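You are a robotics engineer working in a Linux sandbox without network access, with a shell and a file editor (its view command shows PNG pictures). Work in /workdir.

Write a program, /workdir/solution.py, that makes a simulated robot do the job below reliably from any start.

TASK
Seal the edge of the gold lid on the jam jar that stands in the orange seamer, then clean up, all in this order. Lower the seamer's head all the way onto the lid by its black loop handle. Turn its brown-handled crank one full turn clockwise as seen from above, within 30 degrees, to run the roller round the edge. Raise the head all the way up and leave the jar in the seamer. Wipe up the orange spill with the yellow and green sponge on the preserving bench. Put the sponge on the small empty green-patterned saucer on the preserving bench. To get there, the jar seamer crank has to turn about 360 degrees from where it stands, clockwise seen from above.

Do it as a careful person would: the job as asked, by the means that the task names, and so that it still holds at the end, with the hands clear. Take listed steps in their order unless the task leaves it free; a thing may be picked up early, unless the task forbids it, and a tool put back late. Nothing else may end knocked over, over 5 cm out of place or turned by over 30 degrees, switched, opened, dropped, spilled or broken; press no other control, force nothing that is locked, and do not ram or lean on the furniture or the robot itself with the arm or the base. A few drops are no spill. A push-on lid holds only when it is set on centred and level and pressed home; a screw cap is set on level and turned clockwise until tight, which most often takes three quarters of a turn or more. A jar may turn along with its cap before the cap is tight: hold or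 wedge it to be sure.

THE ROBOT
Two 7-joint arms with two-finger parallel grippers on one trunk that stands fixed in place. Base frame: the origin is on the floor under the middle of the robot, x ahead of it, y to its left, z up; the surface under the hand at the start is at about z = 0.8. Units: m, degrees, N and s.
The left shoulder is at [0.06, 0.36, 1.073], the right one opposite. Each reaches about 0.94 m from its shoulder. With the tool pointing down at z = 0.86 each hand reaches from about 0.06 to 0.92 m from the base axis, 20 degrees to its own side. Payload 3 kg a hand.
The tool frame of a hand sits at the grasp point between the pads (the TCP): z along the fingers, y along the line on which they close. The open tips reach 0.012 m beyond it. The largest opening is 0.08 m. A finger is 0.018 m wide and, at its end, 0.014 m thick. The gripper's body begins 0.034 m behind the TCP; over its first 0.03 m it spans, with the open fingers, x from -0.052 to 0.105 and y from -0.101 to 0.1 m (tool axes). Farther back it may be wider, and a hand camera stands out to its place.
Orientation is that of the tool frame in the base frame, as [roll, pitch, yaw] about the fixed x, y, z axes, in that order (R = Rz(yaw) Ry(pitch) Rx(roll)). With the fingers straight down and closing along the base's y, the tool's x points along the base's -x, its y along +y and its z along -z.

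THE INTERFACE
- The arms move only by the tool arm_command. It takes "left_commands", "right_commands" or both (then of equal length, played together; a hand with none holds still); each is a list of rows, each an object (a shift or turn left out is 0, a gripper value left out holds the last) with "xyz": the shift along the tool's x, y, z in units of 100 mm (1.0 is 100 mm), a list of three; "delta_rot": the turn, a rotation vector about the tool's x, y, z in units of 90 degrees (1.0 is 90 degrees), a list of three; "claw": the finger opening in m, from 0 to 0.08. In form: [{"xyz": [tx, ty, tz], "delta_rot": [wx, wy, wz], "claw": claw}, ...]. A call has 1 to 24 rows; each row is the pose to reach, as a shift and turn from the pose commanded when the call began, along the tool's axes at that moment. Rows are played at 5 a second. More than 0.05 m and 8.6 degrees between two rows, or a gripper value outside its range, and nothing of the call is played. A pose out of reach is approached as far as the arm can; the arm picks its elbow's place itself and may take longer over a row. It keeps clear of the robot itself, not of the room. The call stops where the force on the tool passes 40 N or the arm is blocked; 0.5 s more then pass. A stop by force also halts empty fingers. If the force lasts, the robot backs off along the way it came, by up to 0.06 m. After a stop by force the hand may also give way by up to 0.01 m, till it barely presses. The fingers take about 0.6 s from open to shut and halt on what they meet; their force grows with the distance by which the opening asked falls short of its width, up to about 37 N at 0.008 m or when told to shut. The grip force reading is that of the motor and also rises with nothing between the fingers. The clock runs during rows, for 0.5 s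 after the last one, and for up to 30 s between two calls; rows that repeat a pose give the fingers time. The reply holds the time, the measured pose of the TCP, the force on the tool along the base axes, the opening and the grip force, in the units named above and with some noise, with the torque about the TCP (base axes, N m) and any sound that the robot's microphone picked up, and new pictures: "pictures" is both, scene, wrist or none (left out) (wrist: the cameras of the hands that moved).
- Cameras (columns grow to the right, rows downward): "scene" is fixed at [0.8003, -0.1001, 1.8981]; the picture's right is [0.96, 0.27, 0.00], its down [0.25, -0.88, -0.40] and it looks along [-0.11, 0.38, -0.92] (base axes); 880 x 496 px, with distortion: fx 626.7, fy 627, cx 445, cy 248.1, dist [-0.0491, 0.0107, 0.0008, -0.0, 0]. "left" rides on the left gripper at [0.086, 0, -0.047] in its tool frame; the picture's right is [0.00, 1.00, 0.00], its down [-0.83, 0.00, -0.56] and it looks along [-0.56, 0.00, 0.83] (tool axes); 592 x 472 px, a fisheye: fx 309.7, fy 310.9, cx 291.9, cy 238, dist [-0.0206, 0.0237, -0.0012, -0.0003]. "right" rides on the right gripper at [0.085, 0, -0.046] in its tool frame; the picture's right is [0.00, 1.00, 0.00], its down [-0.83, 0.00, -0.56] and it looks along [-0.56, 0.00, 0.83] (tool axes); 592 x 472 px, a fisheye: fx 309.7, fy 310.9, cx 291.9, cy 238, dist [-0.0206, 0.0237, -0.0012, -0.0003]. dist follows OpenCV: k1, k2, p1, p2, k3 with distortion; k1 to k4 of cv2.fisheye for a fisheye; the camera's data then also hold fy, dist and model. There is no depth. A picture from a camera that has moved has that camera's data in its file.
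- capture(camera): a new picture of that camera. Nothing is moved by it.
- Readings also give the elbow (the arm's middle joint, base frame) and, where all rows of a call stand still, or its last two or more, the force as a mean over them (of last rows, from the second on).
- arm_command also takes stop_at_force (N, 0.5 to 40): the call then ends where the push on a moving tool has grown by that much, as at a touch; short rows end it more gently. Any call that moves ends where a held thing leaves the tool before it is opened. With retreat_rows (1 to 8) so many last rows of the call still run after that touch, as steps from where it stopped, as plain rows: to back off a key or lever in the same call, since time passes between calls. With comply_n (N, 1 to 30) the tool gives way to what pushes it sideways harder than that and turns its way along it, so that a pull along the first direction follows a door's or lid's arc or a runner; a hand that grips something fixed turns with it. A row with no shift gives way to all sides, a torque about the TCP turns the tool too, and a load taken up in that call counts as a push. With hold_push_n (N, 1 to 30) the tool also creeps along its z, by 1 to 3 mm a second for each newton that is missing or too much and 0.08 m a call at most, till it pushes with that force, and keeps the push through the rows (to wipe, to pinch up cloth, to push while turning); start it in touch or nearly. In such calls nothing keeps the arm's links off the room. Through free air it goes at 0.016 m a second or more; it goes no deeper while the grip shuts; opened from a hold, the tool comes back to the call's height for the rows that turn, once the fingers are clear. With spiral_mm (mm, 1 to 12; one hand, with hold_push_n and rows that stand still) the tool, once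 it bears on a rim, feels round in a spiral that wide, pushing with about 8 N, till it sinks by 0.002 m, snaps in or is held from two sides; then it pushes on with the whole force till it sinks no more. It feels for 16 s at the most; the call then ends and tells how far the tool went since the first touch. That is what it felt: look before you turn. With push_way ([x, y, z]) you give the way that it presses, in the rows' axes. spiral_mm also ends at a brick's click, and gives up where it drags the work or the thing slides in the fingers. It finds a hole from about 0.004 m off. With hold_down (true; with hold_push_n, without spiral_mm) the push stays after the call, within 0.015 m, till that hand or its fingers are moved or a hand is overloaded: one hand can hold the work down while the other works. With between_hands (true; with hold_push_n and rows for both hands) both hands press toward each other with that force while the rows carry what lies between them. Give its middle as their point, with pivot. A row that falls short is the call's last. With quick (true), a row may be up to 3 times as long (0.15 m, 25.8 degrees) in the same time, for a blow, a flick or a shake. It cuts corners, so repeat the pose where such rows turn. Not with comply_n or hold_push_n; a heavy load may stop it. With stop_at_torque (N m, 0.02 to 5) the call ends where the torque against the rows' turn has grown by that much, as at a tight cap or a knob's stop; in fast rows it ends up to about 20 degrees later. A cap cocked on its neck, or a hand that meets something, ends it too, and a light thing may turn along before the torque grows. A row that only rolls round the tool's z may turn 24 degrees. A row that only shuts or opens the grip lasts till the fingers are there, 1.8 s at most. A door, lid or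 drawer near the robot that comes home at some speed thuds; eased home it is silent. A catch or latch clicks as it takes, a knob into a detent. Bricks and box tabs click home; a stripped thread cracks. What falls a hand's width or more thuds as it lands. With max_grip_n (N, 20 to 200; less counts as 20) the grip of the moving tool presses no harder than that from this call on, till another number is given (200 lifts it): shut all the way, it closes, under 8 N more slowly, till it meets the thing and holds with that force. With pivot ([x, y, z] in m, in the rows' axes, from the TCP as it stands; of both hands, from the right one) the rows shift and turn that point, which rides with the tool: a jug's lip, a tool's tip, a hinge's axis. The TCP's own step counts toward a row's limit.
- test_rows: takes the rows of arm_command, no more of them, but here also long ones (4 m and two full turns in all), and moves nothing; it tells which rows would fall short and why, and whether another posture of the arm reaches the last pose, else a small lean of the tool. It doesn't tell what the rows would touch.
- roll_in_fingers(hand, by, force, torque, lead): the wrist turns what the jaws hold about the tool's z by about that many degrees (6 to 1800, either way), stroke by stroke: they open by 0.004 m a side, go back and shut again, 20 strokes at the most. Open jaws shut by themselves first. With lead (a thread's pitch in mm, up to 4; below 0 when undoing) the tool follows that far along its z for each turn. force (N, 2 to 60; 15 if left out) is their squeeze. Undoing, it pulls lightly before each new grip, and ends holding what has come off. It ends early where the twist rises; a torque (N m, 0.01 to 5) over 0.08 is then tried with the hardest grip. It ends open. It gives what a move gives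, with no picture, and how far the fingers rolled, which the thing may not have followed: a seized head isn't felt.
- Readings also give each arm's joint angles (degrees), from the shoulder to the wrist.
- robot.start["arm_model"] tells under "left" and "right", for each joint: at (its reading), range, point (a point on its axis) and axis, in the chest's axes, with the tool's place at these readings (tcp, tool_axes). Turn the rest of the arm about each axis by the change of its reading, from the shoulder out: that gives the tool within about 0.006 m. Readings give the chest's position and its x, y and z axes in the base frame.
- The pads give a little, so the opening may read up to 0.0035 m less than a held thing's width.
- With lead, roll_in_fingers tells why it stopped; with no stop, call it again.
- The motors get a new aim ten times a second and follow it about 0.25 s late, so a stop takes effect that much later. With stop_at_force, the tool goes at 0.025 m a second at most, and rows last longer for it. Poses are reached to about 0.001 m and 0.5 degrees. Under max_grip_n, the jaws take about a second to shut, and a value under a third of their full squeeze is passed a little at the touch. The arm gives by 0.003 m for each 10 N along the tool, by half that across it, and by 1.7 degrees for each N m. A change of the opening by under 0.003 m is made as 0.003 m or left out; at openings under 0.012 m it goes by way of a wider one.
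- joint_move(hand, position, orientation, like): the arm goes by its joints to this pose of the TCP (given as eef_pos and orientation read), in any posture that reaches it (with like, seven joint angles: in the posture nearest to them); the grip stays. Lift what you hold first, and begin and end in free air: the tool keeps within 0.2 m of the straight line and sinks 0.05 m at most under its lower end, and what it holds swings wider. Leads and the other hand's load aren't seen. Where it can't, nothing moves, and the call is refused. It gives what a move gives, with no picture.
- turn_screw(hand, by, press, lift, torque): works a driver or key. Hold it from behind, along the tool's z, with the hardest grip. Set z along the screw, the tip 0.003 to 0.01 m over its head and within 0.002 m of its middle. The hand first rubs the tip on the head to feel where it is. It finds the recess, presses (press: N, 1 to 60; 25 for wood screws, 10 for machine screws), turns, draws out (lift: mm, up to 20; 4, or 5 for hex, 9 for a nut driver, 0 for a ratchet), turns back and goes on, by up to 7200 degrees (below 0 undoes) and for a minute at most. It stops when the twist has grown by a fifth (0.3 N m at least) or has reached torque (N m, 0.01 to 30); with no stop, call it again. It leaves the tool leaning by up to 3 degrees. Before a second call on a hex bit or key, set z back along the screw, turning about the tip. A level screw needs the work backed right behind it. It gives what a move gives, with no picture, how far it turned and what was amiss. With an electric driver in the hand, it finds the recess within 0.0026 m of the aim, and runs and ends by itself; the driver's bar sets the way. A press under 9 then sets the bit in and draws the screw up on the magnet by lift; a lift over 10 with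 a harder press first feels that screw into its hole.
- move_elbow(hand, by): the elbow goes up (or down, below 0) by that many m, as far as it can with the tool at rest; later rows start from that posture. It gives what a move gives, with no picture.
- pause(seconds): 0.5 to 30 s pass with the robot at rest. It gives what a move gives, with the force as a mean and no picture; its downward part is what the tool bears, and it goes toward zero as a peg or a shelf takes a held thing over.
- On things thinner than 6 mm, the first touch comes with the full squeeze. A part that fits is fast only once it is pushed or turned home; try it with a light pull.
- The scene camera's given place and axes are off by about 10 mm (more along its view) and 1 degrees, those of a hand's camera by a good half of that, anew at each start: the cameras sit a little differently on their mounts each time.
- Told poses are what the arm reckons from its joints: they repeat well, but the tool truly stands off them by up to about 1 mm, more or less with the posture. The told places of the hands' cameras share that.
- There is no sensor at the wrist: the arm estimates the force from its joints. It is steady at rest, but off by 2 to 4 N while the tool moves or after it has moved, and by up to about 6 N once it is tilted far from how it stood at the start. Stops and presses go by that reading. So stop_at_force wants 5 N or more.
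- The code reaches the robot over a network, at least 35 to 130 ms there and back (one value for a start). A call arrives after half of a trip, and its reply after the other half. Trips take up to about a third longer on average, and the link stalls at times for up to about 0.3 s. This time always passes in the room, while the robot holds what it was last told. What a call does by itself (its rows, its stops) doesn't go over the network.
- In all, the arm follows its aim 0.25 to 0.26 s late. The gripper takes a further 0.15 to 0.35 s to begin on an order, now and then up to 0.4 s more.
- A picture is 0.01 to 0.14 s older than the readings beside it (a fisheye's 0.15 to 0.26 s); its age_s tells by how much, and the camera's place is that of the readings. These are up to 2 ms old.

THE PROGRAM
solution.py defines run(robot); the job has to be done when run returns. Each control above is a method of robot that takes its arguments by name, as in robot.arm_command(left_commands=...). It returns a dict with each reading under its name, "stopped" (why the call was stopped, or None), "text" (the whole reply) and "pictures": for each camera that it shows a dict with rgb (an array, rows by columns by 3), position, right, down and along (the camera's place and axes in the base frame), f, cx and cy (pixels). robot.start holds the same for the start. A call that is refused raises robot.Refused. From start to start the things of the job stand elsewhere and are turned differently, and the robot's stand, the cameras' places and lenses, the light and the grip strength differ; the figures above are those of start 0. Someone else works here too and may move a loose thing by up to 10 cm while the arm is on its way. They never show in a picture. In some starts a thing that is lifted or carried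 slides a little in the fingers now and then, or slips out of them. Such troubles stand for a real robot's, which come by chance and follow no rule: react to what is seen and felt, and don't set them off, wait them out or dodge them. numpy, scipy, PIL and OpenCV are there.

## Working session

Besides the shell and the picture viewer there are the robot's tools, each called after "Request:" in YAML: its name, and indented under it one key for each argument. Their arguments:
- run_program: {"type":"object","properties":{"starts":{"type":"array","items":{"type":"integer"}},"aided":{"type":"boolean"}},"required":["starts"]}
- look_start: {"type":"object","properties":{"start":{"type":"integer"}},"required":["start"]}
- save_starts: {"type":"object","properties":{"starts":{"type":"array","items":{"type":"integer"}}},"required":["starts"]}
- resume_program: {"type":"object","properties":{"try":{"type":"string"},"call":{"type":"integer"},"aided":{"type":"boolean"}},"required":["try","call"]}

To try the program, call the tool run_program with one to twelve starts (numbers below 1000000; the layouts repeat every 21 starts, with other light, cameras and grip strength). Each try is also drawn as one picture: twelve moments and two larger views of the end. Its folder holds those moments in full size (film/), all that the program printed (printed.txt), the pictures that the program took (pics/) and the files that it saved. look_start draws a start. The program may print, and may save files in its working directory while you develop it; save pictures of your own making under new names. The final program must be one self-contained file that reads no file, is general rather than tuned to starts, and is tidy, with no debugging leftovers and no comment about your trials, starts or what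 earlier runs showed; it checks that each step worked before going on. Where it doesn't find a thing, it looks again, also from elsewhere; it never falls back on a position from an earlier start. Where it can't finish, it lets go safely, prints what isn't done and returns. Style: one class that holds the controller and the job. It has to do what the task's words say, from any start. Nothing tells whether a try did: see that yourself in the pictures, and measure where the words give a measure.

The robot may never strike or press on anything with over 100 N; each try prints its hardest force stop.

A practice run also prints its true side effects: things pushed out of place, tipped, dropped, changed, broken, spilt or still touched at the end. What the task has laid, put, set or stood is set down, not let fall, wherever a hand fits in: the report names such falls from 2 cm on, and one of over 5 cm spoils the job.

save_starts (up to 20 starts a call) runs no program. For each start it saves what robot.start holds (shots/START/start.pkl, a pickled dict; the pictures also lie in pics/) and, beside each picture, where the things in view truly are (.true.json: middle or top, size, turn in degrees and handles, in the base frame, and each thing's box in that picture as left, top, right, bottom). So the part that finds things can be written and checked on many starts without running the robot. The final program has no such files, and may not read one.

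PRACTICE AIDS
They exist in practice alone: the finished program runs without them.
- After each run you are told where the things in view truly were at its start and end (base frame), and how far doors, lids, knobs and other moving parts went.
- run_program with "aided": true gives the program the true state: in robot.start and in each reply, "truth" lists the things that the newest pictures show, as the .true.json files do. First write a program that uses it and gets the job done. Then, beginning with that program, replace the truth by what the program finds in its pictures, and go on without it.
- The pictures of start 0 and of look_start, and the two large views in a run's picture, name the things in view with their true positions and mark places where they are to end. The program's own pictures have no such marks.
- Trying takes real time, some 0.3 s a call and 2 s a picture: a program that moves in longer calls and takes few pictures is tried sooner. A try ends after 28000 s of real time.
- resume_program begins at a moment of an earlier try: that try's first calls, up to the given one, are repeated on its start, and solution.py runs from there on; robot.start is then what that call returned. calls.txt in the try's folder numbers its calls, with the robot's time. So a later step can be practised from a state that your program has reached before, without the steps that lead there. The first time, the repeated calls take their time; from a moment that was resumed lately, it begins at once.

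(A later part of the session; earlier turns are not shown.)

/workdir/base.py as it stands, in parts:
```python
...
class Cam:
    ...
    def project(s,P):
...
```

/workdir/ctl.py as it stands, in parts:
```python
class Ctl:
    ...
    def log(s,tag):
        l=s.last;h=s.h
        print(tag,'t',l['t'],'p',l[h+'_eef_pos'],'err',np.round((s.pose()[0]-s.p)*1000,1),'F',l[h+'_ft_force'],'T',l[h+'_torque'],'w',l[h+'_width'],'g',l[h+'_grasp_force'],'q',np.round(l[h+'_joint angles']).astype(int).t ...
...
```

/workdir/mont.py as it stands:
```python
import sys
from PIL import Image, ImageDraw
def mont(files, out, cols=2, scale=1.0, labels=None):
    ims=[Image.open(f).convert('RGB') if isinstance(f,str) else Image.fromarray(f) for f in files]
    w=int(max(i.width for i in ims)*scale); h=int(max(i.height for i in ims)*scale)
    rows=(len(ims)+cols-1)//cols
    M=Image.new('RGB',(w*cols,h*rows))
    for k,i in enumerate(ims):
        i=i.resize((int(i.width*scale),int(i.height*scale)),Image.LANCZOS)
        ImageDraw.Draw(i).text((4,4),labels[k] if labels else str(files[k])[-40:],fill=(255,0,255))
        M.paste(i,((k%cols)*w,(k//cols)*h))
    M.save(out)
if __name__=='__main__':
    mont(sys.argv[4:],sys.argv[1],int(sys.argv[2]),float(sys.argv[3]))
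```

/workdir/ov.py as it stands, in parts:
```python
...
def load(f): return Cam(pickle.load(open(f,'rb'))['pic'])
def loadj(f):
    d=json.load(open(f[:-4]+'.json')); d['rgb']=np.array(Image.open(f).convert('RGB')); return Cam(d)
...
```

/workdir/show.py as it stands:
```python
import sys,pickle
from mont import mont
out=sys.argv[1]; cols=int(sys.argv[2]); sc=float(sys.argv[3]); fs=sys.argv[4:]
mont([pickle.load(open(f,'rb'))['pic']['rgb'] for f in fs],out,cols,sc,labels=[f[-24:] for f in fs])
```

Request:
run_program:
  starts: [13,18,9]
  aided: true

```text
start 13: the program ran to its end; ended at 105 s after 64 calls; force stops 0; side effects: open jar was pushed out of place; picture: runs/009_start13/film.png
truly, at the start (base frame, m): jar seamer head middle [0.89, 0.247, 1.027], slid to 0.04 (shut 0.0, open 0.106); jar seamer crank middle [0.797, 0.233, 1.099], turned to 0.0 degrees (shut 0.0, open 360.0); sponge middle [0.606, 0.288, 0.816]; saucer middle [0.571, 0.024, 0.809], turned -175.0 degrees; fruit dryer dial middle [0.671, -0.4, 1.078], turned to 0.0 degrees (shut 0.0, open 180.0)
truly, at the end (base frame, m): jar seamer head middle [0.89, 0.247, 1.027], slid to 0.04 (shut 0.0, open 0.106); jar seamer crank middle [0.797, 0.233, 1.099], turned to 0.0 degrees (shut 0.0, open 360.0); sponge middle [0.571, 0.024, 0.822]; saucer middle [0.571, 0.024, 0.809], turned -175.0 degrees; open apricot jam jar middle [0.62, 0.383, 0.853], turned -47.0 degrees; canning lid middle [0.86, 0.24, 0.93], turned 0.0 degrees; open apricot jam jar middle [0.86, 0.24, 0.873], turned 0.0 degrees; fruit dryer dial middle [0.671, -0.4, 1.078], turned to 0.0 degrees (shut 0.0, open 180.0); canning lid middle [0.8, -0.02, 0.803], turned 0.0 degrees; canning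 lid middle [0.55, -0.13, 0.803], turned -90.0 degrees; open apricot jam jar middle [0.9, -0.03, 0.853], turned 0.0 degrees; tomato press crank middle [0.86, 0.534, 0.963], turned to -0.0 degrees (shut 0.0, open 360.0)
truly, parts that move: jar seamer head slides from 0 (shut) to 106 (open) mm: 40 at the start, 40 to 40 on the way, 40 at the end; jar seamer crank turns from 0 (shut) to 360 (open) degrees: 0 at the start, 0 to 0 on the way, 0 at the end; fruit dryer dial turns from 0 (shut) to 180 (open) degrees: 0 at the start, 0 to 0 on the way, 0 at the end; tomato press crank turns from 0 (shut) to 360 (open) degrees: -0 at the start, -0 to -0 on the way, -0 at the end; fruit dryer door turns from 0 (shut) to 115 (open) degrees: 0 at the start, 0 to 0 on the way, 0 at the end; fruit dryer top tray slides from 0 (shut) to 190 (open) mm: 0 at the start, 0 to 0 on the way, 0 at the end
tool got"]
go t 80.4 p [0.6403, 0.1407, 0.8203] err [ 0.3  0.7 -2.3] F [-1.3, 4.2, 3.3] T [-0.14, 0.06, 0.06] w 0.0242 g 17.6 q [16, 34, 5, 111, -5, 36, 24] [0.04, 0.0]  []
go t 82.9 p [0.64, 0.2169, 0.8194] err [ 0.  -3.1 -0.9] F [-1.0, -8.4, 7.3] T [0.52, -0.14, 0.05] w 0.0242 g 18.3 q [9, 30, 5, 117, -4, 33, 16] [0.04, 0.0]  []
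go t 85.4 p [0.6401, 0.141, 0.8202] err [0.1 1.  0.8] F [-1.1, 3.9, 6.3] T [-0.06, -0.05, -0.07] w 0.0242 g 18.1 q [16, 33, 5, 111, -5, 36, 24] [0.04, 0.0]  []
go t 87.9 p [0.6393, 0.2165, 0.8199] err [-0.7 -3.5 -0.3] F [-1.6, -6.3, 6.4] T [0.2, -0.25, -0.02] w 0.0242 g 17.7 q [9, 30, 5, 117, -4, 33, 16] [0.04, 0.0]  []
 t 89.3 p [0.6392, 0.2199, 0.8572] err [-0.8 -0.1 -2.8] F [-1.7, -1.6, 0.1] T [0.3, -0.26, 0.05] w 0.0241 g 16.9 q [9, 26, 5, 117, -3, 37, 16] [0.04, 0.0]  []
 t 91.7 p [0.6394, 0.2194, 0.8579] err [ 0.2 -0.5  0.7] F [-0.7, -2.6, -0.6] T [0.31, -0.04, 0.09] w 0.0241 g 17.3 q [1, 26, 13, 117, -9, 38, -25] [0.04, 0.0]  []
 t 94.0 p [0.57, 0.0244, 0.8607] err [-1.   0.4  0.7] F [-0.5, -0.3, -1.9] T [0.14, 0.01, -0.08] w 0.0241 g 17.8 q [18, 28, 16, 114, -12, 39, -4] [0.04, 0.0]  []
 t 95.6 p [0.5711, 0.0243, 0.9002] err [0.1 0.3 0.2] F [0.2, -1.9, 0.6] T [0.27, 0.19, 0.02] w 0.0241 g 17.3 q [17, 24, 17, 113, -10, 44, -6] [0.04, 0.0]  []
go t 96.7 p [0.5717, 0.0242, 0.8498] err [ 0.7  0.2 -0.2] F [-1.1, -1.2, 0.9] T [-0.01, -0.01, 0.05] w 0.0241 g 17.7 q [18, 30, 16, 113, -12, 38, -4] [0.04, 0.0]  []
go t 99.1 p [0.572, 0.0237, 0.8252] err [ 1.  -0.3 10.2] F [-0.8, 0.0, 2.2] T [0.06, -0.02, -0.03] w 0.0242 g 17.5 q [19, 33, 15, 113, -13, 36, -3] [0.04, 0.0] STOP stopped in row 9 (left hand): the force on the tool changed by as much as was asked; the commanded pose now lies on the row's line, as far along as the tool got ["stopped in row 9 (left hand): the force on the tool changed by as much as was asked; the commanded pose now lies on the row's line, as far along as the tool got"]
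grip t 101.2 p [0.5711, 0.0239, 0.8254] err [-0.9  0.2  0.2] F [-0.6, -0.7, 0.3] T [0.07, -0.03, -0.09] w 0.0749 g 0.1 q [19, 33, 15, 113, -13, 36, -3] [0.04, 0.0]  []
go t 102.6 p [0.5717, 0.0234, 0.945] err [-0.3 -0.3 -0.2] F [0.4, 0.5, -0.6] T [-0.02, 0.13, -0.04] w 0.0749 g 0.2 q [16, 20, 18, 112, -8, 49, -7] [0.04, 0.0]  []
SPONGE [0.571   0.02425] [ 0.72918727 -0.6843142 ] 0.838
 t 105.1 p [0.5883, 0.1999, 1.0506] err [-1.7 -0.1  0.6] F [1.8, -2.1, 0.9] T [0.28, 0.19, 0.04] w 0.0749 g 0.1 q [4, 2, 13, 119, 0, 59, -28] [0.04, 0.0]  []

start 18: the program ran to its end; ended at 114 s after 65 calls; force stops 0; side effects: none; picture: runs/009_start18/film.png
truly, at the start (base frame, m): jar seamer head middle [0.94, 0.297, 1.027], slid to 0.04 (shut 0.0, open 0.106); jar seamer crank middle [0.847, 0.283, 1.099], turned to 0.0 degrees (shut 0.0, open 360.0); sponge middle [0.742, 0.393, 0.816]; saucer middle [0.576, 0.112, 0.809], turned -90.0 degrees
truly, at the end (base frame, m): jar seamer head middle [0.94, 0.297, 1.027], slid to 0.04 (shut 0.0, open 0.106); jar seamer crank middle [0.847, 0.283, 1.099], turned to 0.0 degrees (shut 0.0, open 360.0); sponge middle [0.576, 0.112, 0.822]; saucer middle [0.576, 0.112, 0.809], turned -90.0 degrees; open apricot jam jar middle [0.63, 0.44, 0.853], turned -90.0 degrees; canning lid middle [0.91, 0.29, 0.93], turned 0.0 degrees; open apricot jam jar middle [0.91, 0.29, 0.873], turned 0.0 degrees; fruit dryer dial middle [0.721, -0.35, 1.078], turned to 0.0 degrees (shut 0.0, open 180.0); canning lid middle [0.85, 0.03, 0.803], turned 0.0 degrees; canning lid middle [0.6, -0.08, 0.803], turned -90.0 degrees; open apricot jam jar middle [0.95, 0.02, 0.853], turned 0.0 degrees; tomato press crank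 middle [0.91, 0.584, 0.963], turned to -0.0 degrees (shut 0.0, open 360.0)
truly, parts that move: jar seamer head slides from 0 (shut) to 106 (open) mm: 40 at the start, 40 to 40 on the way, 40 at the end; jar seamer crank turns from 0 (shut) to 360 (open) degrees: 0 at the start, 0 to 0 on the way, 0 at the end; fruit dryer dial turns from 0 (shut) to 180 (open) degrees: 0 at the start, 0 to 0 on the way, 0 at the end; tomato press crank turns from 0 (shut) to 360 (open) degrees: -0 at the start, -0 to -0 on the way, -0 at the end; fruit dryer door turns from 0 (shut) to 115 (open) degrees: 0 at the start, 0 to 0 on the way, 0 at the end
ool got"]
go t 89.7 p [0.6897, 0.1915, 0.8206] err [-0.3  1.5 -1. ] F [-0.2, 3.3, 5.7] T [-0.03, -0.08, 0.14] w 0.0262 g 15.0 q [4, 38, 11, 103, -11, 40, 22] [0.04, 0.0]  []
go t 92.1 p [0.6897, 0.2679, 0.8202] err [-0.3 -2.1 -0.4] F [-0.5, -3.7, 5.9] T [0.06, -0.17, 0.03] w 0.0262 g 14.9 q [-2, 36, 11, 107, -10, 38, 14] [0.04, 0.0]  []
go t 94.7 p [0.69, 0.1926, 0.8201] err [-0.   2.6 -0.1] F [0.1, 4.8, 5.8] T [0.1, -0.09, -0.05] w 0.0263 g 15.6 q [5, 38, 11, 103, -11, 39, 22] [0.04, 0.0]  []
go t 97.1 p [0.6894, 0.2674, 0.8199] err [-0.6 -2.6 -0.2] F [-0.9, -5.8, 5.5] T [0.21, -0.1, 0.09] w 0.0262 g 15.9 q [-2, 36, 10, 107, -9, 37, 14] [0.04, 0.0]  []
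 t 98.4 p [0.6885, 0.27, 0.8575] err [-1.5  0.  -2.5] F [-0.3, -0.8, 0.1] T [0.24, -0.02, 0.13] w 0.026 g 14.5 q [-2, 32, 11, 108, -8, 41, 13] [0.04, 0.0]  []
 t 101.0 p [0.6893, 0.27, 0.8576] err [0.8 0.  0.1] F [-0.2, -0.2, 0.4] T [0.09, -0.08, 0.03] w 0.026 g 14.4 q [-9, 33, 19, 108, -15, 42, -27] [0.04, 0.0]  []
 t 103.2 p [0.5762, 0.1118, 0.8601] err [ 0.2 -0.2  0.1] F [-0.2, 0.9, -0.4] T [-0.02, 0.18, -0.02] w 0.026 g 15.1 q [3, 24, 22, 122, -16, 36, -9] [0.04, 0.0]  []
 t 104.6 p [0.5759, 0.1123, 0.8997] err [-0.1  0.3 -0.3] F [-0.1, 0.1, -0.5] T [0.04, -0.19, 0.11] w 0.026 g 14.8 q [2, 20, 24, 122, -12, 41, -11] [0.04, 0.0]  []
go t 105.7 p [0.5756, 0.1111, 0.85] err [-0.4 -0.9  0. ] F [0.6, 0.7, 1.1] T [0.0, -0.03, 0.08] w 0.026 g 14.6 q [4, 26, 22, 122, -16, 35, -8] [0.04, 0.0]  []
go t 108.0 p [0.5766, 0.1118, 0.8268] err [ 0.6 -0.2 11.8] F [-0.1, -0.3, 1.1] T [0.29, -0.06, 0.13] w 0.0261 g 15.6 q [5, 28, 20, 122, -18, 33, -7] [0.04, 0.0] STOP stopped in row 8 (left hand): the force on the tool changed by as much as was asked; the commanded pose now lies on the row's line, as far along as the tool got ["stopped in row 8 (left hand): the force on the tool changed by as much as was asked; the commanded pose now lies on the row's line, as far along as the tool got"]
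grip t 110.2 p [0.5761, 0.1119, 0.826] err [-0.5  0.1 -0.8] F [0.2, -0.6, 0.0] T [0.1, -0.11, 0.26] w 0.0752 g 0.0 q [5, 28, 20, 122, -18, 33, -7] [0.04, 0.0]  []
go t 111.6 p [0.5762, 0.1116, 0.9458] err [-0.4 -0.2 -1. ] F [0.2, 0.6, -0.2] T [-0.07, 0.05, 0.01] w 0.0752 g 0.1 q [1, 14, 25, 121, -9, 46, -13] [0.04, 0.0]  []
SPONGE [0.57625 0.112  ] [ 0.6843142  -0.72918727] 0.838
 t 114.0 p [0.6392, 0.25, 1.0485] err [-0.8  0.  -1.5] F [-0.8, -0.2, 0.2] T [0.18, -0.19, 0.04] w 0.0752 g 0.0 q [-9, 9, 20, 111, -4, 60, -32] [0.04, 0.0]  []

start 9: the program ran to its end; ended at 107 s after 65 calls; force stops 0; side effects: none; picture: runs/009_start9/film.png
truly, at the start (base frame, m): jar seamer head middle [0.89, 0.297, 1.027], slid to 0.04 (shut 0.0, open 0.106); jar seamer crank middle [0.797, 0.283, 1.099], turned to 0.0 degrees (shut 0.0, open 360.0); sponge middle [0.698, 0.379, 0.816]; saucer middle [0.547, 0.074, 0.809], turned -171.0 degrees
truly, at the end (base frame, m): jar seamer head middle [0.89, 0.297, 1.027], slid to 0.04 (shut 0.0, open 0.106); jar seamer crank middle [0.797, 0.283, 1.099], turned to 0.0 degrees (shut 0.0, open 360.0); sponge middle [0.547, 0.074, 0.822]; saucer middle [0.547, 0.074, 0.809], turned -171.0 degrees; open apricot jam jar middle [0.58, 0.44, 0.853], turned -90.0 degrees; canning lid middle [0.86, 0.29, 0.93], turned 0.0 degrees; open apricot jam jar middle [0.86, 0.29, 0.873], turned 0.0 degrees; fruit dryer dial middle [0.671, -0.35, 1.078], turned to 0.0 degrees (shut 0.0, open 180.0); canning lid middle [0.8, 0.03, 0.803], turned 0.0 degrees; canning lid middle [0.55, -0.08, 0.803], turned -90.0 degrees; open apricot jam jar middle [0.9, 0.02, 0.853], turned 0.0 degrees; tomato press crank middle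 [0.86, 0.584, 0.963], turned to -0.0 degrees (shut 0.0, open 360.0)
truly, parts that move: jar seamer head slides from 0 (shut) to 106 (open) mm: 40 at the start, 40 to 40 on the way, 40 at the end; jar seamer crank turns from 0 (shut) to 360 (open) degrees: 0 at the start, 0 to 0 on the way, 0 at the end; fruit dryer dial turns from 0 (shut) to 180 (open) degrees: 0 at the start, 0 to 0 on the way, 0 at the end; tomato press crank turns from 0 (shut) to 360 (open) degrees: -0 at the start, -0 to -0 on the way, -0 at the end; fruit dryer door turns from 0 (shut) to 115 (open) degrees: 0 at the start, 0 to 0 on the way, 0 at the end; fruit dryer bottom tray slides from 0 (shut) to 190 (open) mm: 0 at the start, 0 to 0 on the way, 0 at the end; fruit dryer middle tray slides from 0 (shut) to 190 (open) mm: 0 at the start, 0 to 0 on the way, 0 at the end; fruit dryer top tray slides from 0 (shut) to 190 (open) mm: 0 at the start, 0 to 0 on the way, 0 at the end
 got"]
go t 83.7 p [0.6405, 0.1927, 0.8199] err [ 0.5  2.7 -1.9] F [1.8, 6.2, 8.4] T [0.03, 0.25, -0.01] w 0.0258 g 16.1 q [-1, 33, 17, 115, -17, 35, 28] [0.04, 0.0]  []
go t 86.2 p [0.64, 0.2686, 0.8202] err [ 0.  -1.4  0.3] F [0.0, -1.6, 6.0] T [-0.07, -0.24, 0.01] w 0.0255 g 16.0 q [-8, 30, 16, 119, -15, 32, 19] [0.04, 0.0]  []
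go t 88.6 p [0.6407, 0.1915, 0.82] err [ 0.7  1.5 -0.2] F [1.4, 4.8, 7.4] T [0.02, 0.36, 0.01] w 0.0258 g 16.4 q [0, 33, 16, 115, -16, 35, 27] [0.04, 0.0]  []
go t 90.9 p [0.6403, 0.2672, 0.8202] err [ 0.3 -2.8  0.2] F [-0.7, -2.7, 7.1] T [-0.16, -0.36, -0.05] w 0.0255 g 15.8 q [-7, 30, 16, 119, -14, 32, 19] [0.04, 0.0]  []
 t 92.2 p [0.6396, 0.2702, 0.8569] err [-0.4  0.2 -3.1] F [-0.6, 0.6, -0.4] T [0.09, -0.09, -0.07] w 0.0255 g 15.6 q [-8, 26, 17, 119, -12, 36, 17] [0.04, 0.0]  []
 t 94.5 p [0.6396, 0.27, 0.857] err [ 0.  -0.2  0.1] F [0.3, 0.4, 0.0] T [-0.05, -0.15, 0.04] w 0.0255 g 15.6 q [-15, 27, 24, 119, -18, 38, -24] [0.04, 0.0]  []
 t 96.9 p [0.5468, 0.0743, 0.8612] err [-0.2  0.3  1.2] F [0.4, 1.8, -0.3] T [-0.05, 0.11, -0.11] w 0.0255 g 15.7 q [2, 24, 28, 124, -19, 36, -2] [0.04, 0.0]  []
 t 98.1 p [0.5464, 0.0746, 0.9] err [-0.6  0.6  0. ] F [1.6, -0.3, 0.3] T [0.05, 0.08, -0.22] w 0.0255 g 15.2 q [0, 19, 31, 124, -15, 41, -4] [0.04, 0.0]  []
go t 99.1 p [0.5468, 0.0728, 0.8503] err [-0.2 -1.2  0.3] F [1.3, 1.0, 0.7] T [-0.07, -0.07, 0.02] w 0.0255 g 15.5 q [1, 26, 29, 123, -22, 36, 0] [0.04, 0.0]  []
go t 101.3 p [0.5475, 0.0729, 0.8267] err [ 0.5 -1.1 11.7] F [1.0, 0.8, 2.0] T [0.04, 0.2, 0.01] w 0.0255 g 16.0 q [2, 29, 27, 123, -24, 33, 2] [0.04, 0.0] STOP stopped in row 8 (left hand): the force on the tool changed by as much as was asked; the commanded pose now lies on the row's line, as far along as the tool got ["stopped in row 8 (left hand): the force on the tool changed by as much as was asked; the commanded pose now lies on the row's line, as far along as the tool got"]
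grip t 103.2 p [0.5473, 0.0734, 0.8265] err [-0.2  0.5 -0.2] F [0.9, 0.2, 0.5] T [0.14, 0.19, 0.03] w 0.0749 g 0.1 q [2, 29, 27, 123, -24, 33, 2] [0.04, 0.0]  []
go t 104.5 p [0.5474, 0.0739, 0.9455] err [-0.1  1.  -1.2] F [0.7, 0.8, -0.7] T [-0.18, -0.26, -0.25] w 0.0749 g 0.1 q [-3, 15, 34, 122, -11, 46, -7] [0.04, 0.0]  []
SPONGE [0.547   0.07375] [ 0.71265246 -0.70151726] 0.838
 t 106.8 p [0.5895, 0.2513, 1.0488] err [-0.5  1.3 -1.2] F [-0.6, 1.1, 1.6] T [-0.1, -0.14, -0.08] w 0.0749 g 0.1 q [-16, 0, 27, 122, 0, 58, -33] [0.04, 0.0]  []
```

```bash
cd /workdir && for s in 13 18 9; do grep -n -A14 -m1 SPONGE runs/009_start$s/printed.txt | cut -c1-170; done; python show.py v/a.png 4 .75 runs/009_start13/{d1,d2,s3,s5,s6,w1,p0,p1,p3,p4}.pkl runs/009_start{18,9}/d3.pkl
```

```text
12:SPONGE [0.606 0.288] [-0.98949988 -0.14453369] 0.832
13- t 33.0 p [0.5902, 0.1998, 1.0497] err [0.2 0.  0.3] F [-1.2, -1.1, -0.7] T [0.09, 0.03, -0.04] w 0.0 g 30.3 q [8, 2, 9, 119, 0, 59, 39] [0.04, 0.0]  []
14- t 36.3 p [0.5901, 0.1998, 1.0496] err [0.1 0.  0.2] F [-0.9, -2.0, -1.3] T [0.14, 0.03, -0.02] w 0.0 g 31.0 q [9, 2, 8, 119, -1, 59, 107] [0.04, 0.0]  []
15- t 38.4 p [0.679, 0.2989, 0.9492] err [-0.2  0.2 -0.8] F [-0.5, -1.5, 2.1] T [0.15, -0.01, -0.08] w 0.0 g 30.0 q [3, 20, 3, 110, -1, 50, 96] [0.04, 0.0]  []
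16-go t 44.4 p [0.6799, 0.2977, 0.8197] err [ 0.7 -1.   0.7] F [0.0, -0.6, 1.7] T [-0.06, -0.06, -0.06] w 0.0 g 30.2 q [2, 34, 3, 111, -4, 36, 98] [0.04, 0.0]  []
17-go t 49.1 p [0.5809, 0.2835, 0.8197] err [ 0.6 -0.7  0.7] F [-0.2, 0.3, 1.6] T [0.03, -0.03, -0.09] w 0.0 g 30.1 q [5, 22, 3, 132, -3, 26, 101] [0.04, 0.0]  []
18-go t 50.2 p [0.5856, 0.2841, 0.8191] err [ 0.4 -0.9  0.1] F [-2.0, 0.1, 0.4] T [-0.02, -0.26, -0.06] w 0.0 g 30.5 q [5, 23, 3, 131, -3, 26, 101] [0.04, 0.0]  []
19- t 52.0 p [0.585, 0.2841, 0.9494] err [-0.2 -0.9  0.4] F [0.2, 0.0, -0.1] T [0.0, 0.06, -0.09] w 0.0 g 30.1 q [4, 6, 4, 130, -1, 43, 99] [0.04, 0.0]  []
20- t 54.0 p [0.5903, 0.2011, 1.0499] err [ 0.3  1.1 -0.1] F [0.0, -0.2, 0.5] T [0.02, 0.17, 0.08] w 0.08 g 0.1 q [9, 2, 8, 119, 0, 58, 107] [0.04, 0.0]  []
21-SPONGE [0.51575 0.282  ] [-0.9997476   0.02246624] 0.832
22- t 56.5 p [0.5902, 0.2008, 1.0499] err [-0.1 -0.3  0. ] F [0.3, -0.5, 1.2] T [0.01, -0.06, -0.09] w 0.08 g 0.0 q [8, 2, 8, 119, 0, 59, 61] [0.04, 0.0]  []
23- t 58.9 p [0.5907, 0.2003, 1.0501] err [ 0.4 -0.8  0.2] F [-0.7, 0.1, 0.0] T [-0.13, -0.04, -0.01] w 0.08 g 0.0 q [8, 2, 9, 119, -1, 59, 16] [0.04, 0.0]  []
24- t 60.8 p [0.5148, 0.282, 0.9492] err [-0.9 -0.  -0.8] F [0.5, -2.1, 0.4] T [0.2, 0.02, 0.07] w 0.08 g 0.0 q [4, -4, 6, 143, 0, 40, 8] [0.04, 0.0]  []
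25-go t 66.6 p [0.5165, 0.2819, 0.8218] err [ 0.8 -0.1 -0.2] F [-0.5, -3.4, 2.7] T [0.26, -0.2, 0.01] w 0.08 g 0.0 q [5, 15, 4, 144, -3, 21, 11] [0.04, 0.0]  []
26-grip t 70.6 p [0.5167, 0.282, 0.8221] err [ 1.  -0.   0.1] F [-0.1, -3.2, 3.5] T [0.3, -0.14, -0.03] w 0.0269 g 13.8 q [5, 15, 4, 144, -3, 21, 11] [0.04, 0.0]  []
12:SPONGE [0.742 0.393] [-0.24515674 -0.96948346] 0.832
13- t 33.2 p [0.6395, 0.2498, 1.0492] err [0.1 0.2 0.1] F [0.4, -0.6, 0.6] T [0.17, -0.03, 0.21] w 0.0 g 22.3 q [2, 8, 9, 112, -2, 60, -108] [0.04, 0.0]  []
14- t 36.6 p [0.6396, 0.2494, 1.049] err [ 0.2 -0.2 -0.1] F [0.3, -0.1, 0.2] T [0.02, -0.07, 0.2] w 0.0 g 22.1 q [-3, 9, 14, 111, -2, 61, -182] [0.04, 0.0]  []
15- t 39.3 p [0.7604, 0.4656, 0.9503] err [0.3 0.9 0.3] F [-0.3, 0.8, 0.4] T [0.01, 0.01, 0.02] w 0.0 g 21.9 q [-14, 35, 7, 86, -5, 59, -200] [0.04, 0.0]  []
16-go t 45.3 p [0.7609, 0.4651, 0.8193] err [0.8 0.4 0.3] F [-0.2, -0.1, 1.1] T [0.06, -0.01, 0.26] w 0.0 g 21.6 q [-14, 47, 7, 87, -7, 47, -199] [0.04, 0.0]  []
17-go t 50.0 p [0.7356, 0.3675, 0.8189] err [-0.  -0.3 -0.1] F [0.1, 0.5, 0.5] T [-0.07, 0.03, 0.0] w 0.0 g 21.9 q [-8, 42, 9, 97, -9, 42, -190] [0.04, 0.0]  []
18-go t 50.9 p [0.7375, 0.3724, 0.8194] err [ 0.6 -0.2  0.4] F [0.0, -1.4, 0.0] T [0.22, -0.1, 0.0] w 0.0 g 22.0 q [-9, 42, 9, 96, -9, 43, -190] [0.04, 0.0]  []
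19- t 52.7 p [0.7367, 0.3725, 0.9487] err [-0.2 -0.1 -0.3] F [-0.7, 1.4, 0.5] T [-0.11, 0.05, 0.12] w 0.0 g 22.0 q [-11, 30, 12, 95, -7, 56, -191] [0.04, 0.0]  []
20- t 55.1 p [0.6389, 0.2499, 1.0499] err [-1.1 -0.1 -0.1] F [0.7, 0.3, 0.4] T [-0.13, -0.19, 0.13] w 0.0799 g 0.1 q [-6, 8, 18, 111, -3, 60, -181] [0.04, 0.0]  []
21-SPONGE [0.7185  0.30525] [-0.25836174 -0.96604824] 0.832
22- t 59.0 p [0.6389, 0.25, 1.0501] err [0.  0.1 0.2] F [0.1, 1.5, 0.4] T [-0.17, -0.06, 0.22] w 0.0799 g 0.0 q [-1, 8, 12, 111, -2, 60, -93] [0.04, 0.0]  []
23- t 62.8 p [0.6393, 0.2504, 1.05] err [0.4 0.5 0.1] F [-0.1, -0.6, 1.0] T [0.09, 0.02, 0.19] w 0.0799 g 0.0 q [4, 8, 7, 111, -1, 61, -3] [0.04, 0.0]  []
24- t 66.6 p [0.6391, 0.2495, 1.05] err [ 0.2 -0.4  0.1] F [0.2, -0.5, 0.9] T [0.17, 0.07, 0.21] w 0.0799 g 0.1 q [10, 8, 1, 111, 0, 61, 86] [0.04, 0.0]  []
25- t 68.4 p [0.719, 0.3049, 0.9496] err [ 0.5 -0.4 -0.4] F [-0.9, 0.0, 0.5] T [0.11, -0.05, 0.05] w 0.0799 g 0.1 q [6, 27, -1, 100, 0, 54, 80] [0.04, 0.0]  []
26-go t 74.3 p [0.7184, 0.3046, 0.8224] err [-0.1 -0.7  0.4] F [0.4, 0.5, 0.5] T [0.03, -0.04, 0.29] w 0.0799 g 0.0 q [6, 39, -1, 101, 1, 41, 79] [0.04, 0.0]  []
12:SPONGE [0.698 0.379] [-0.70151726 -0.71265246] 0.832
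13- t 30.9 p [0.59, 0.2503, 1.0503] err [0.4 0.2 0.5] F [1.3, 1.2, -0.1] T [-0.08, 0.24, 0.06] w 0.0 g 21.1 q [1, 0, 11, 122, 0, 58, -111] [0.04, 0.0]  []
14- t 34.2 p [0.59, 0.2501, 1.0497] err [ 0.4  0.  -0.1] F [1.4, 0.8, 1.3] T [0.0, 0.1, 0.15] w 0.0 g 20.4 q [1, 0, 11, 122, 0, 58, -188] [0.04, 0.0]  []
15- t 36.8 p [0.7497, 0.4318, 0.9506] err [-0.2  0.1  0.6] F [0.2, 2.2, 0.4] T [-0.24, -0.06, 0.03] w 0.0 g 20.6 q [-9, 32, 4, 91, -3, 57, -204] [0.04, 0.0]  []
16-go t 42.8 p [0.7509, 0.4312, 0.8191] err [ 1.  -0.5  0.1] F [1.2, 1.7, -0.5] T [-0.26, 0.15, 0.29] w 0.0 g 20.1 q [-12, 44, 7, 92, -7, 44, -202] [0.04, 0.0]  []
17-go t 47.4 p [0.6801, 0.3603, 0.8192] err [ 0.3 -0.2  0.2] F [1.4, 2.0, 0.6] T [-0.18, 0.06, -0.09] w 0.0 g 20.8 q [-8, 34, 8, 111, -8, 36, -195] [0.04, 0.0]  []
18-go t 48.2 p [0.6837, 0.3628, 0.8191] err [ 0.4 -1.2  0.1] F [0.4, 0.4, -0.3] T [-0.05, -0.16, -0.09] w 0.0 g 20.3 q [-8, 34, 8, 110, -8, 36, -195] [0.04, 0.0]  []
19- t 49.9 p [0.6837, 0.3638, 0.9491] err [ 0.4 -0.2  0.1] F [0.4, 0.7, -0.2] T [0.03, -0.13, -0.03] w 0.0 g 20.0 q [-11, 21, 11, 109, -6, 50, -197] [0.04, 0.0]  []
20- t 52.0 p [0.5896, 0.2498, 1.0502] err [-0.4 -0.2  0.2] F [0.2, 0.4, 0.0] T [0.05, -0.02, -0.09] w 0.0802 g 0.1 q [-6, 0, 17, 122, 0, 58, -188] [0.04, 0.0]  []
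21-SPONGE [0.6345 0.311 ] [-0.67874211 -0.73437671] 0.832
22- t 55.6 p [0.5896, 0.2501, 1.0498] err [ 0.   0.3 -0.4] F [-0.7, 1.8, -0.7] T [-0.14, 0.04, -0.04] w 0.0802 g 0.2 q [-5, 0, 17, 122, 0, 58, -106] [0.04, 0.0]  []
23- t 59.2 p [0.5901, 0.2502, 1.051] err [0.5 0.4 0.8] F [1.9, 1.5, -1.5] T [-0.14, 0.15, -0.12] w 0.0802 g 0.1 q [-4, 0, 16, 122, 0, 58, -23] [0.04, 0.0]  []
24- t 62.8 p [0.5892, 0.2497, 1.0499] err [-0.4 -0.1 -0.3] F [-0.1, -1.2, -1.2] T [0.14, -0.09, -0.08] w 0.0802 g 0.1 q [-4, 0, 15, 122, 0, 58, 59] [0.04, 0.0]  []
25- t 64.5 p [0.6349, 0.3108, 0.95] err [ 0.4 -0.2  0. ] F [-0.1, 1.5, 0.8] T [-0.18, -0.19, -0.22] w 0.0802 g 0.1 q [-6, 14, 11, 120, -4, 46, 54] [0.04, 0.0]  []
26-go t 70.2 p [0.6349, 0.3119, 0.8222] err [0.4 0.9 0.2] F [0.7, 1.1, 0.0] T [0.06, 0.05, 0.22] w 0.0802 g 0.0 q [-4, 28, 8, 121, -7, 31, 57] [0.04, 0.0]  []
```

View /workdir/v/a.png

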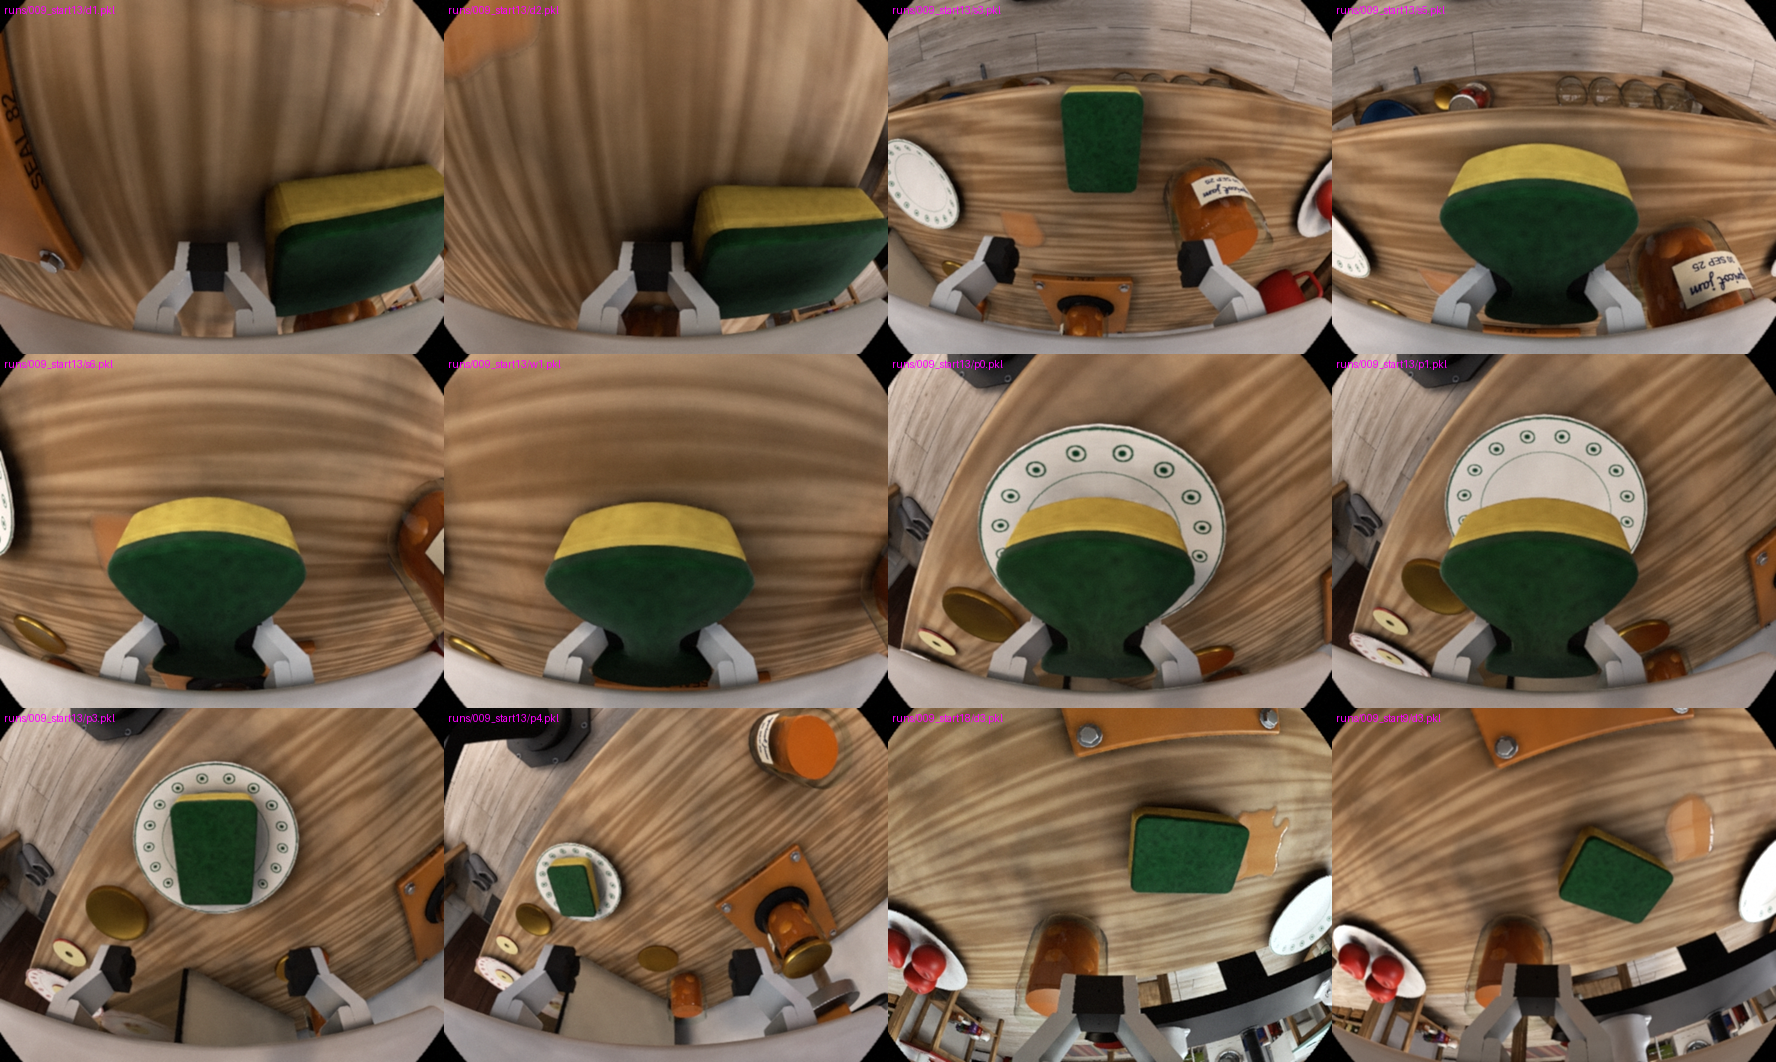

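```bash
cd /workdir && cat > c1.py <<'E'
from ov import *
np.set_printoptions(precision=2,suppress=True,linewidth=200)
def lc(rgb):
    f=np.log(cv2.GaussianBlur(rgb.astype(np.float32),(0,0),.7)+6)
    return np.dstack([f[...,0]-f[...,1],f[...,1]-f[...,2],f[...,1]])
def samp(cam,im,X):
    uv=cam.project(X).astype(np.float32).reshape(-1,1,2); return cv2.remap(im,uv,None,cv2.INTER_LINEAR).reshape(-1,3)
def disc(c,r):
    g=np.mgrid[-r:r:15j,-r:r:15j].reshape(2,-1).T; g=g[np.hypot(*g.T)<r]; return np.c_[g,0*g[:,0]]+c
for s in range(21):
    T={}
    for c in ['scene','left','right']:
        for t in json.load(open(f'shots/{s}/pics/000_{c}.true.json'))['things']: T[t['name']]=t
    P=np.array(T['jar seamer crank']['pivot']); P[2]=0
    cam=loadj(f'shots/{s}/pics/000_left.png'); im=lc(cam.rgb)
    wood=samp(cam,im,np.r_[disc(P+[-.1,.25,.8],.06),disc(P+[-.12,-.16,.8],.03)]); w=np.median(wood,0)
    out=[('wood',w),('sd',wood.std(0))]
    for n,X in [('spill',disc(P+[-.22,-.09,.8],.012)),('plate',np.r_[disc(P+[-.08,.03,.812],.008),disc(P+[-.08,-.03,.812],.008)]),('jam',disc(P+[-.28,.15,.885],.015)),('grn',disc(np.r_[T['sponge']['centre'][:2],.83],.015)),('sauc',disc(T['saucer']['centre'],.02))]:
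        out.append((n,np.median(samp(cam,im,X),0)-w))
    print(s,*[f'{n} {v}' for n,v in out])
E
python c1.py; python mont.py v/a.png 6 .5 $(for s in $(seq 0 20); do echo shots/$s/pics/000_left.png; done)
```

```text
0 wood [0.33 0.37 4.54] sd [0.03 0.04 0.12] spill [0.13 0.17 0.03] plate [ 0.29  0.58 -0.32] jam [ 0.42  0.73 -0.25] grn [-1.09  0.25 -0.67] sauc [-0.25 -0.31  0.71]
1 wood [0.27 0.32 4.61] sd [0.03 0.04 0.11] spill [0.13 0.17 0.04] plate [ 0.29  0.6  -0.36] jam [ 0.43  0.8  -0.13] grn [-1.05  0.29 -0.55] sauc [-0.26 -0.3   0.8 ]
2 wood [0.31 0.38 4.71] sd [0.03 0.04 0.1 ] spill [0.09 0.14 0.07] plate [ 0.28  0.55 -0.24] jam [ 0.41  0.9  -0.21] grn [-0.96  0.22 -0.52] sauc [-0.27 -0.35  0.68]
3 wood [0.21 0.29 4.59] sd [0.03 0.03 0.12] spill [0.15 0.19 0.07] plate [ 0.32  0.63 -0.31] jam [ 0.43  0.74 -0.17] grn [-1.13  0.23 -0.59] sauc [-0.24 -0.31  0.72]
4 wood [0.29 0.36 4.74] sd [0.07 0.08 0.21] spill [0.08 0.12 0.09] plate [ 0.28  0.56 -0.22] jam [ 0.4   0.72 -0.21] grn [-0.94  0.22 -0.55] sauc [-0.26 -0.33  0.72]
5 wood [0.31 0.4  4.57] sd [0.03 0.04 0.11] spill [0.13 0.18 0.09] plate [ 0.3   0.6  -0.29] jam [ 0.43  0.89 -0.17] grn [-1.09  0.24 -0.62] sauc [-0.27 -0.35  0.77]
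6 wood [0.24 0.3  4.81] sd [0.03 0.03 0.11] spill [0.14 0.21 0.05] plate [ 0.31  0.61 -0.33] jam [ 0.4   0.7  -0.17] grn [-1.03  0.25 -0.58] sauc [-0.24 -0.3   0.69]
7 wood [0.32 0.42 4.52] sd [0.34 0.1  0.22] spill [0.11 0.12 0.2 ] plate [ 0.31  0.54 -0.12] jam [ 0.43  0.73 -0.08] grn [-0.9   0.23 -0.4 ] sauc [-0.28 -0.37  0.87]
8 wood [0.22 0.33 4.8 ] sd [0.03 0.03 0.1 ] spill [0.12 0.16 0.05] plate [ 0.29  0.54 -0.35] jam [ 0.44  0.9  -0.21] grn [-1.05  0.21 -0.6 ] sauc [-0.27 -0.34  0.7 ]
9 wood [0.27 0.34 4.65] sd [0.03 0.03 0.1 ] spill [0.14 0.19 0.09] plate [ 0.29  0.59 -0.3 ] jam [ 0.41  0.74 -0.13] grn [-1.05  0.27 -0.6 ] sauc [-0.26 -0.32  0.81]
10 wood [0.25 0.31 4.93] sd [0.03 0.03 0.1 ] spill [0.1  0.2  0.08] plate [ 0.29  0.55 -0.31] jam [ 0.38  0.84 -0.18] grn [-1.    0.19 -0.57] sauc [-0.24 -0.3   0.62]
11 wood [0.32 0.37 4.61] sd [0.03 0.04 0.1 ] spill [0.09 0.16 0.11] plate [ 0.31  0.6  -0.23] jam [ 0.4   0.75 -0.15] grn [-1.    0.26 -0.49] sauc [-0.28 -0.34  0.7 ]
12 wood [0.29 0.35 4.75] sd [0.03 0.03 0.1 ] spill [0.14 0.21 0.06] plate [ 0.29  0.57 -0.3 ] jam [ 0.41  0.7  -0.18] grn [-1.02  0.22 -0.6 ] sauc [-0.25 -0.31  0.75]
13 wood [0.27 0.32 4.65] sd [0.02 0.03 0.12] spill [0.13 0.18 0.05] plate [ 0.3   0.62 -0.41] jam [ 0.41  0.69 -0.27] grn [-1.09  0.24 -0.69] sauc [-0.23 -0.29  0.77]
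14 wood [0.3  0.41 4.75] sd [0.03 0.04 0.12] spill [0.07 0.07 0.04] plate [ 0.29  0.56 -0.42] jam [ 0.41  0.68 -0.29] grn [-1.08  0.23 -0.73] sauc [-0.25 -0.33  0.71]
15 wood [0.27 0.3  4.56] sd [0.03 0.03 0.12] spill [0.16 0.23 0.05] plate [ 0.3   0.58 -0.31] jam [ 0.41  0.66 -0.29] grn [-1.08  0.25 -0.7 ] sauc [-0.26 -0.29  0.77]
16 wood [0.29 0.31 4.67] sd [0.03 0.04 0.11] spill [-0.   -0.02  0.06] plate [ 0.29  0.57 -0.35] jam [ 0.42  0.68 -0.2 ] grn [-1.06  0.23 -0.62] sauc [-0.27 -0.3   0.75]
17 wood [0.29 0.34 4.64] sd [0.03 0.03 0.12] spill [0.1  0.15 0.07] plate [ 0.31  0.59 -0.36] jam [ 0.43  0.78 -0.22] grn [-1.11  0.25 -0.71] sauc [-0.28 -0.33  0.75]
18 wood [0.19 0.31 4.92] sd [0.03 0.03 0.1 ] spill [0.11 0.17 0.06] plate [ 0.29  0.56 -0.24] jam [ 0.39  0.74 -0.2 ] grn [-0.9   0.18 -0.5 ] sauc [-0.23 -0.31  0.65]
19 wood [0.24 0.31 4.81] sd [0.03 0.03 0.1 ] spill [0.13 0.2  0.04] plate [ 0.3   0.57 -0.3 ] jam [ 0.41  0.78 -0.19] grn [-1.05  0.23 -0.65] sauc [-0.23 -0.29  0.64]
20 wood [0.3  0.35 4.63] sd [0.04 0.05 0.16] spill [0.07 0.09 0.14] plate [ 0.26  0.5  -0.23] jam [ 0.41  0.74 -0.14] grn [-1.06  0.23 -0.57] sauc [-0.27 -0.32  0.83]
```

View /workdir/v/a.png

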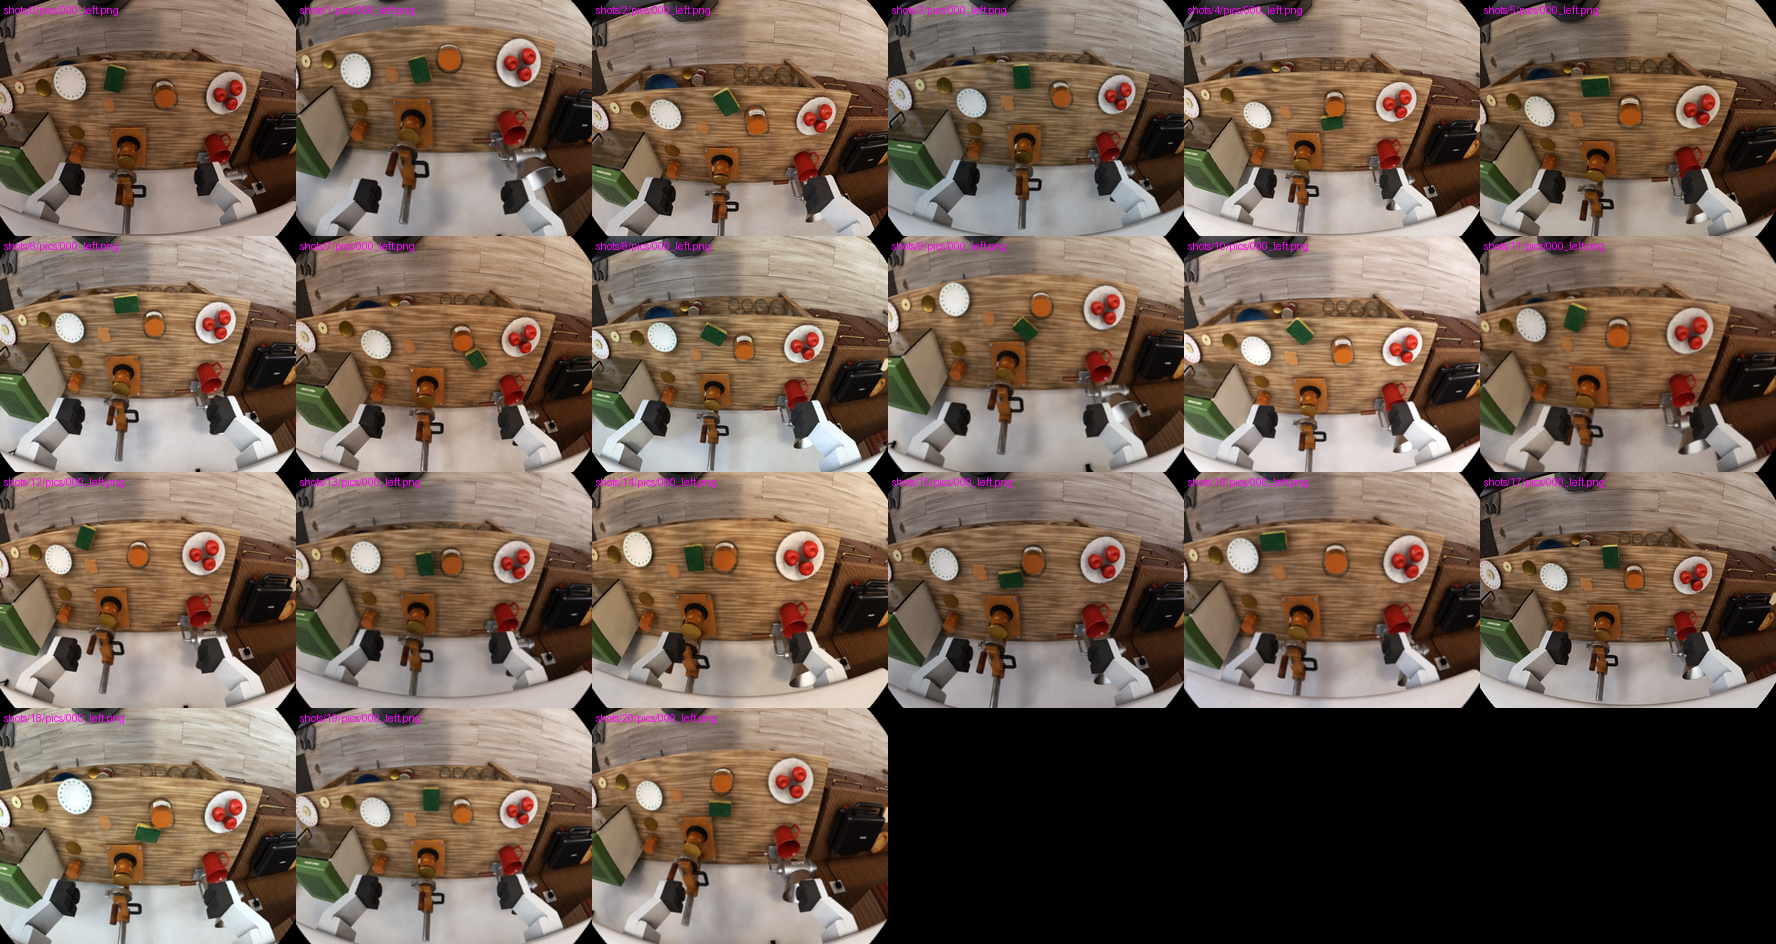

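```bash
cd /workdir && cat > c2.py <<'E'
from ov import *
from mont import mont
def lc(rgb):
    f=np.log(cv2.GaussianBlur(rgb.astype(np.float32),(0,0),.7)+6)
    return np.dstack([f[...,0]-f[...,1],f[...,1]-f[...,2],f[...,1]])
def ortho(cam,im,c,h,z,n):
    g=np.mgrid[h:-h:n*1j,h:-h:n*1j].transpose(1,2,0)+c; X=np.dstack([g,np.full((n,n),z)])
    return cv2.remap(im,cam.project(X).astype(np.float32),None,cv2.INTER_LINEAR)
ims=[];lab=[]
for s in (0,2,4,7,14,16,20,15):
    T={}
    for c in ['scene','left','right']:
        for t in json.load(open(f'shots/{s}/pics/000_{c}.true.json'))['things']: T[t['name']]=t
    P=np.array(T['jar seamer crank']['pivot'])[:2]
    for cn in ('left','right','scene'):
        cam=loadj(f'shots/{s}/pics/000_{cn}.png'); o=ortho(cam,lc(cam.rgb),P+[-.22,-.09],.11,.8,200)
        o-=np.median(o,(0,1)); sc=o[...,0]+o[...,1]+.45*o[...,2]
        ims+=[ortho(cam,cam.rgb,P+[-.22,-.09],.11,.8,200),np.repeat(np.clip(100+400*sc,0,255).astype(np.uint8)[...,None],3,2)]; lab+=[f'{s} {cn}','']
mont(ims,'v/a.png',6,.85,lab)
E
python c2.py
```

```text
(no output)
```

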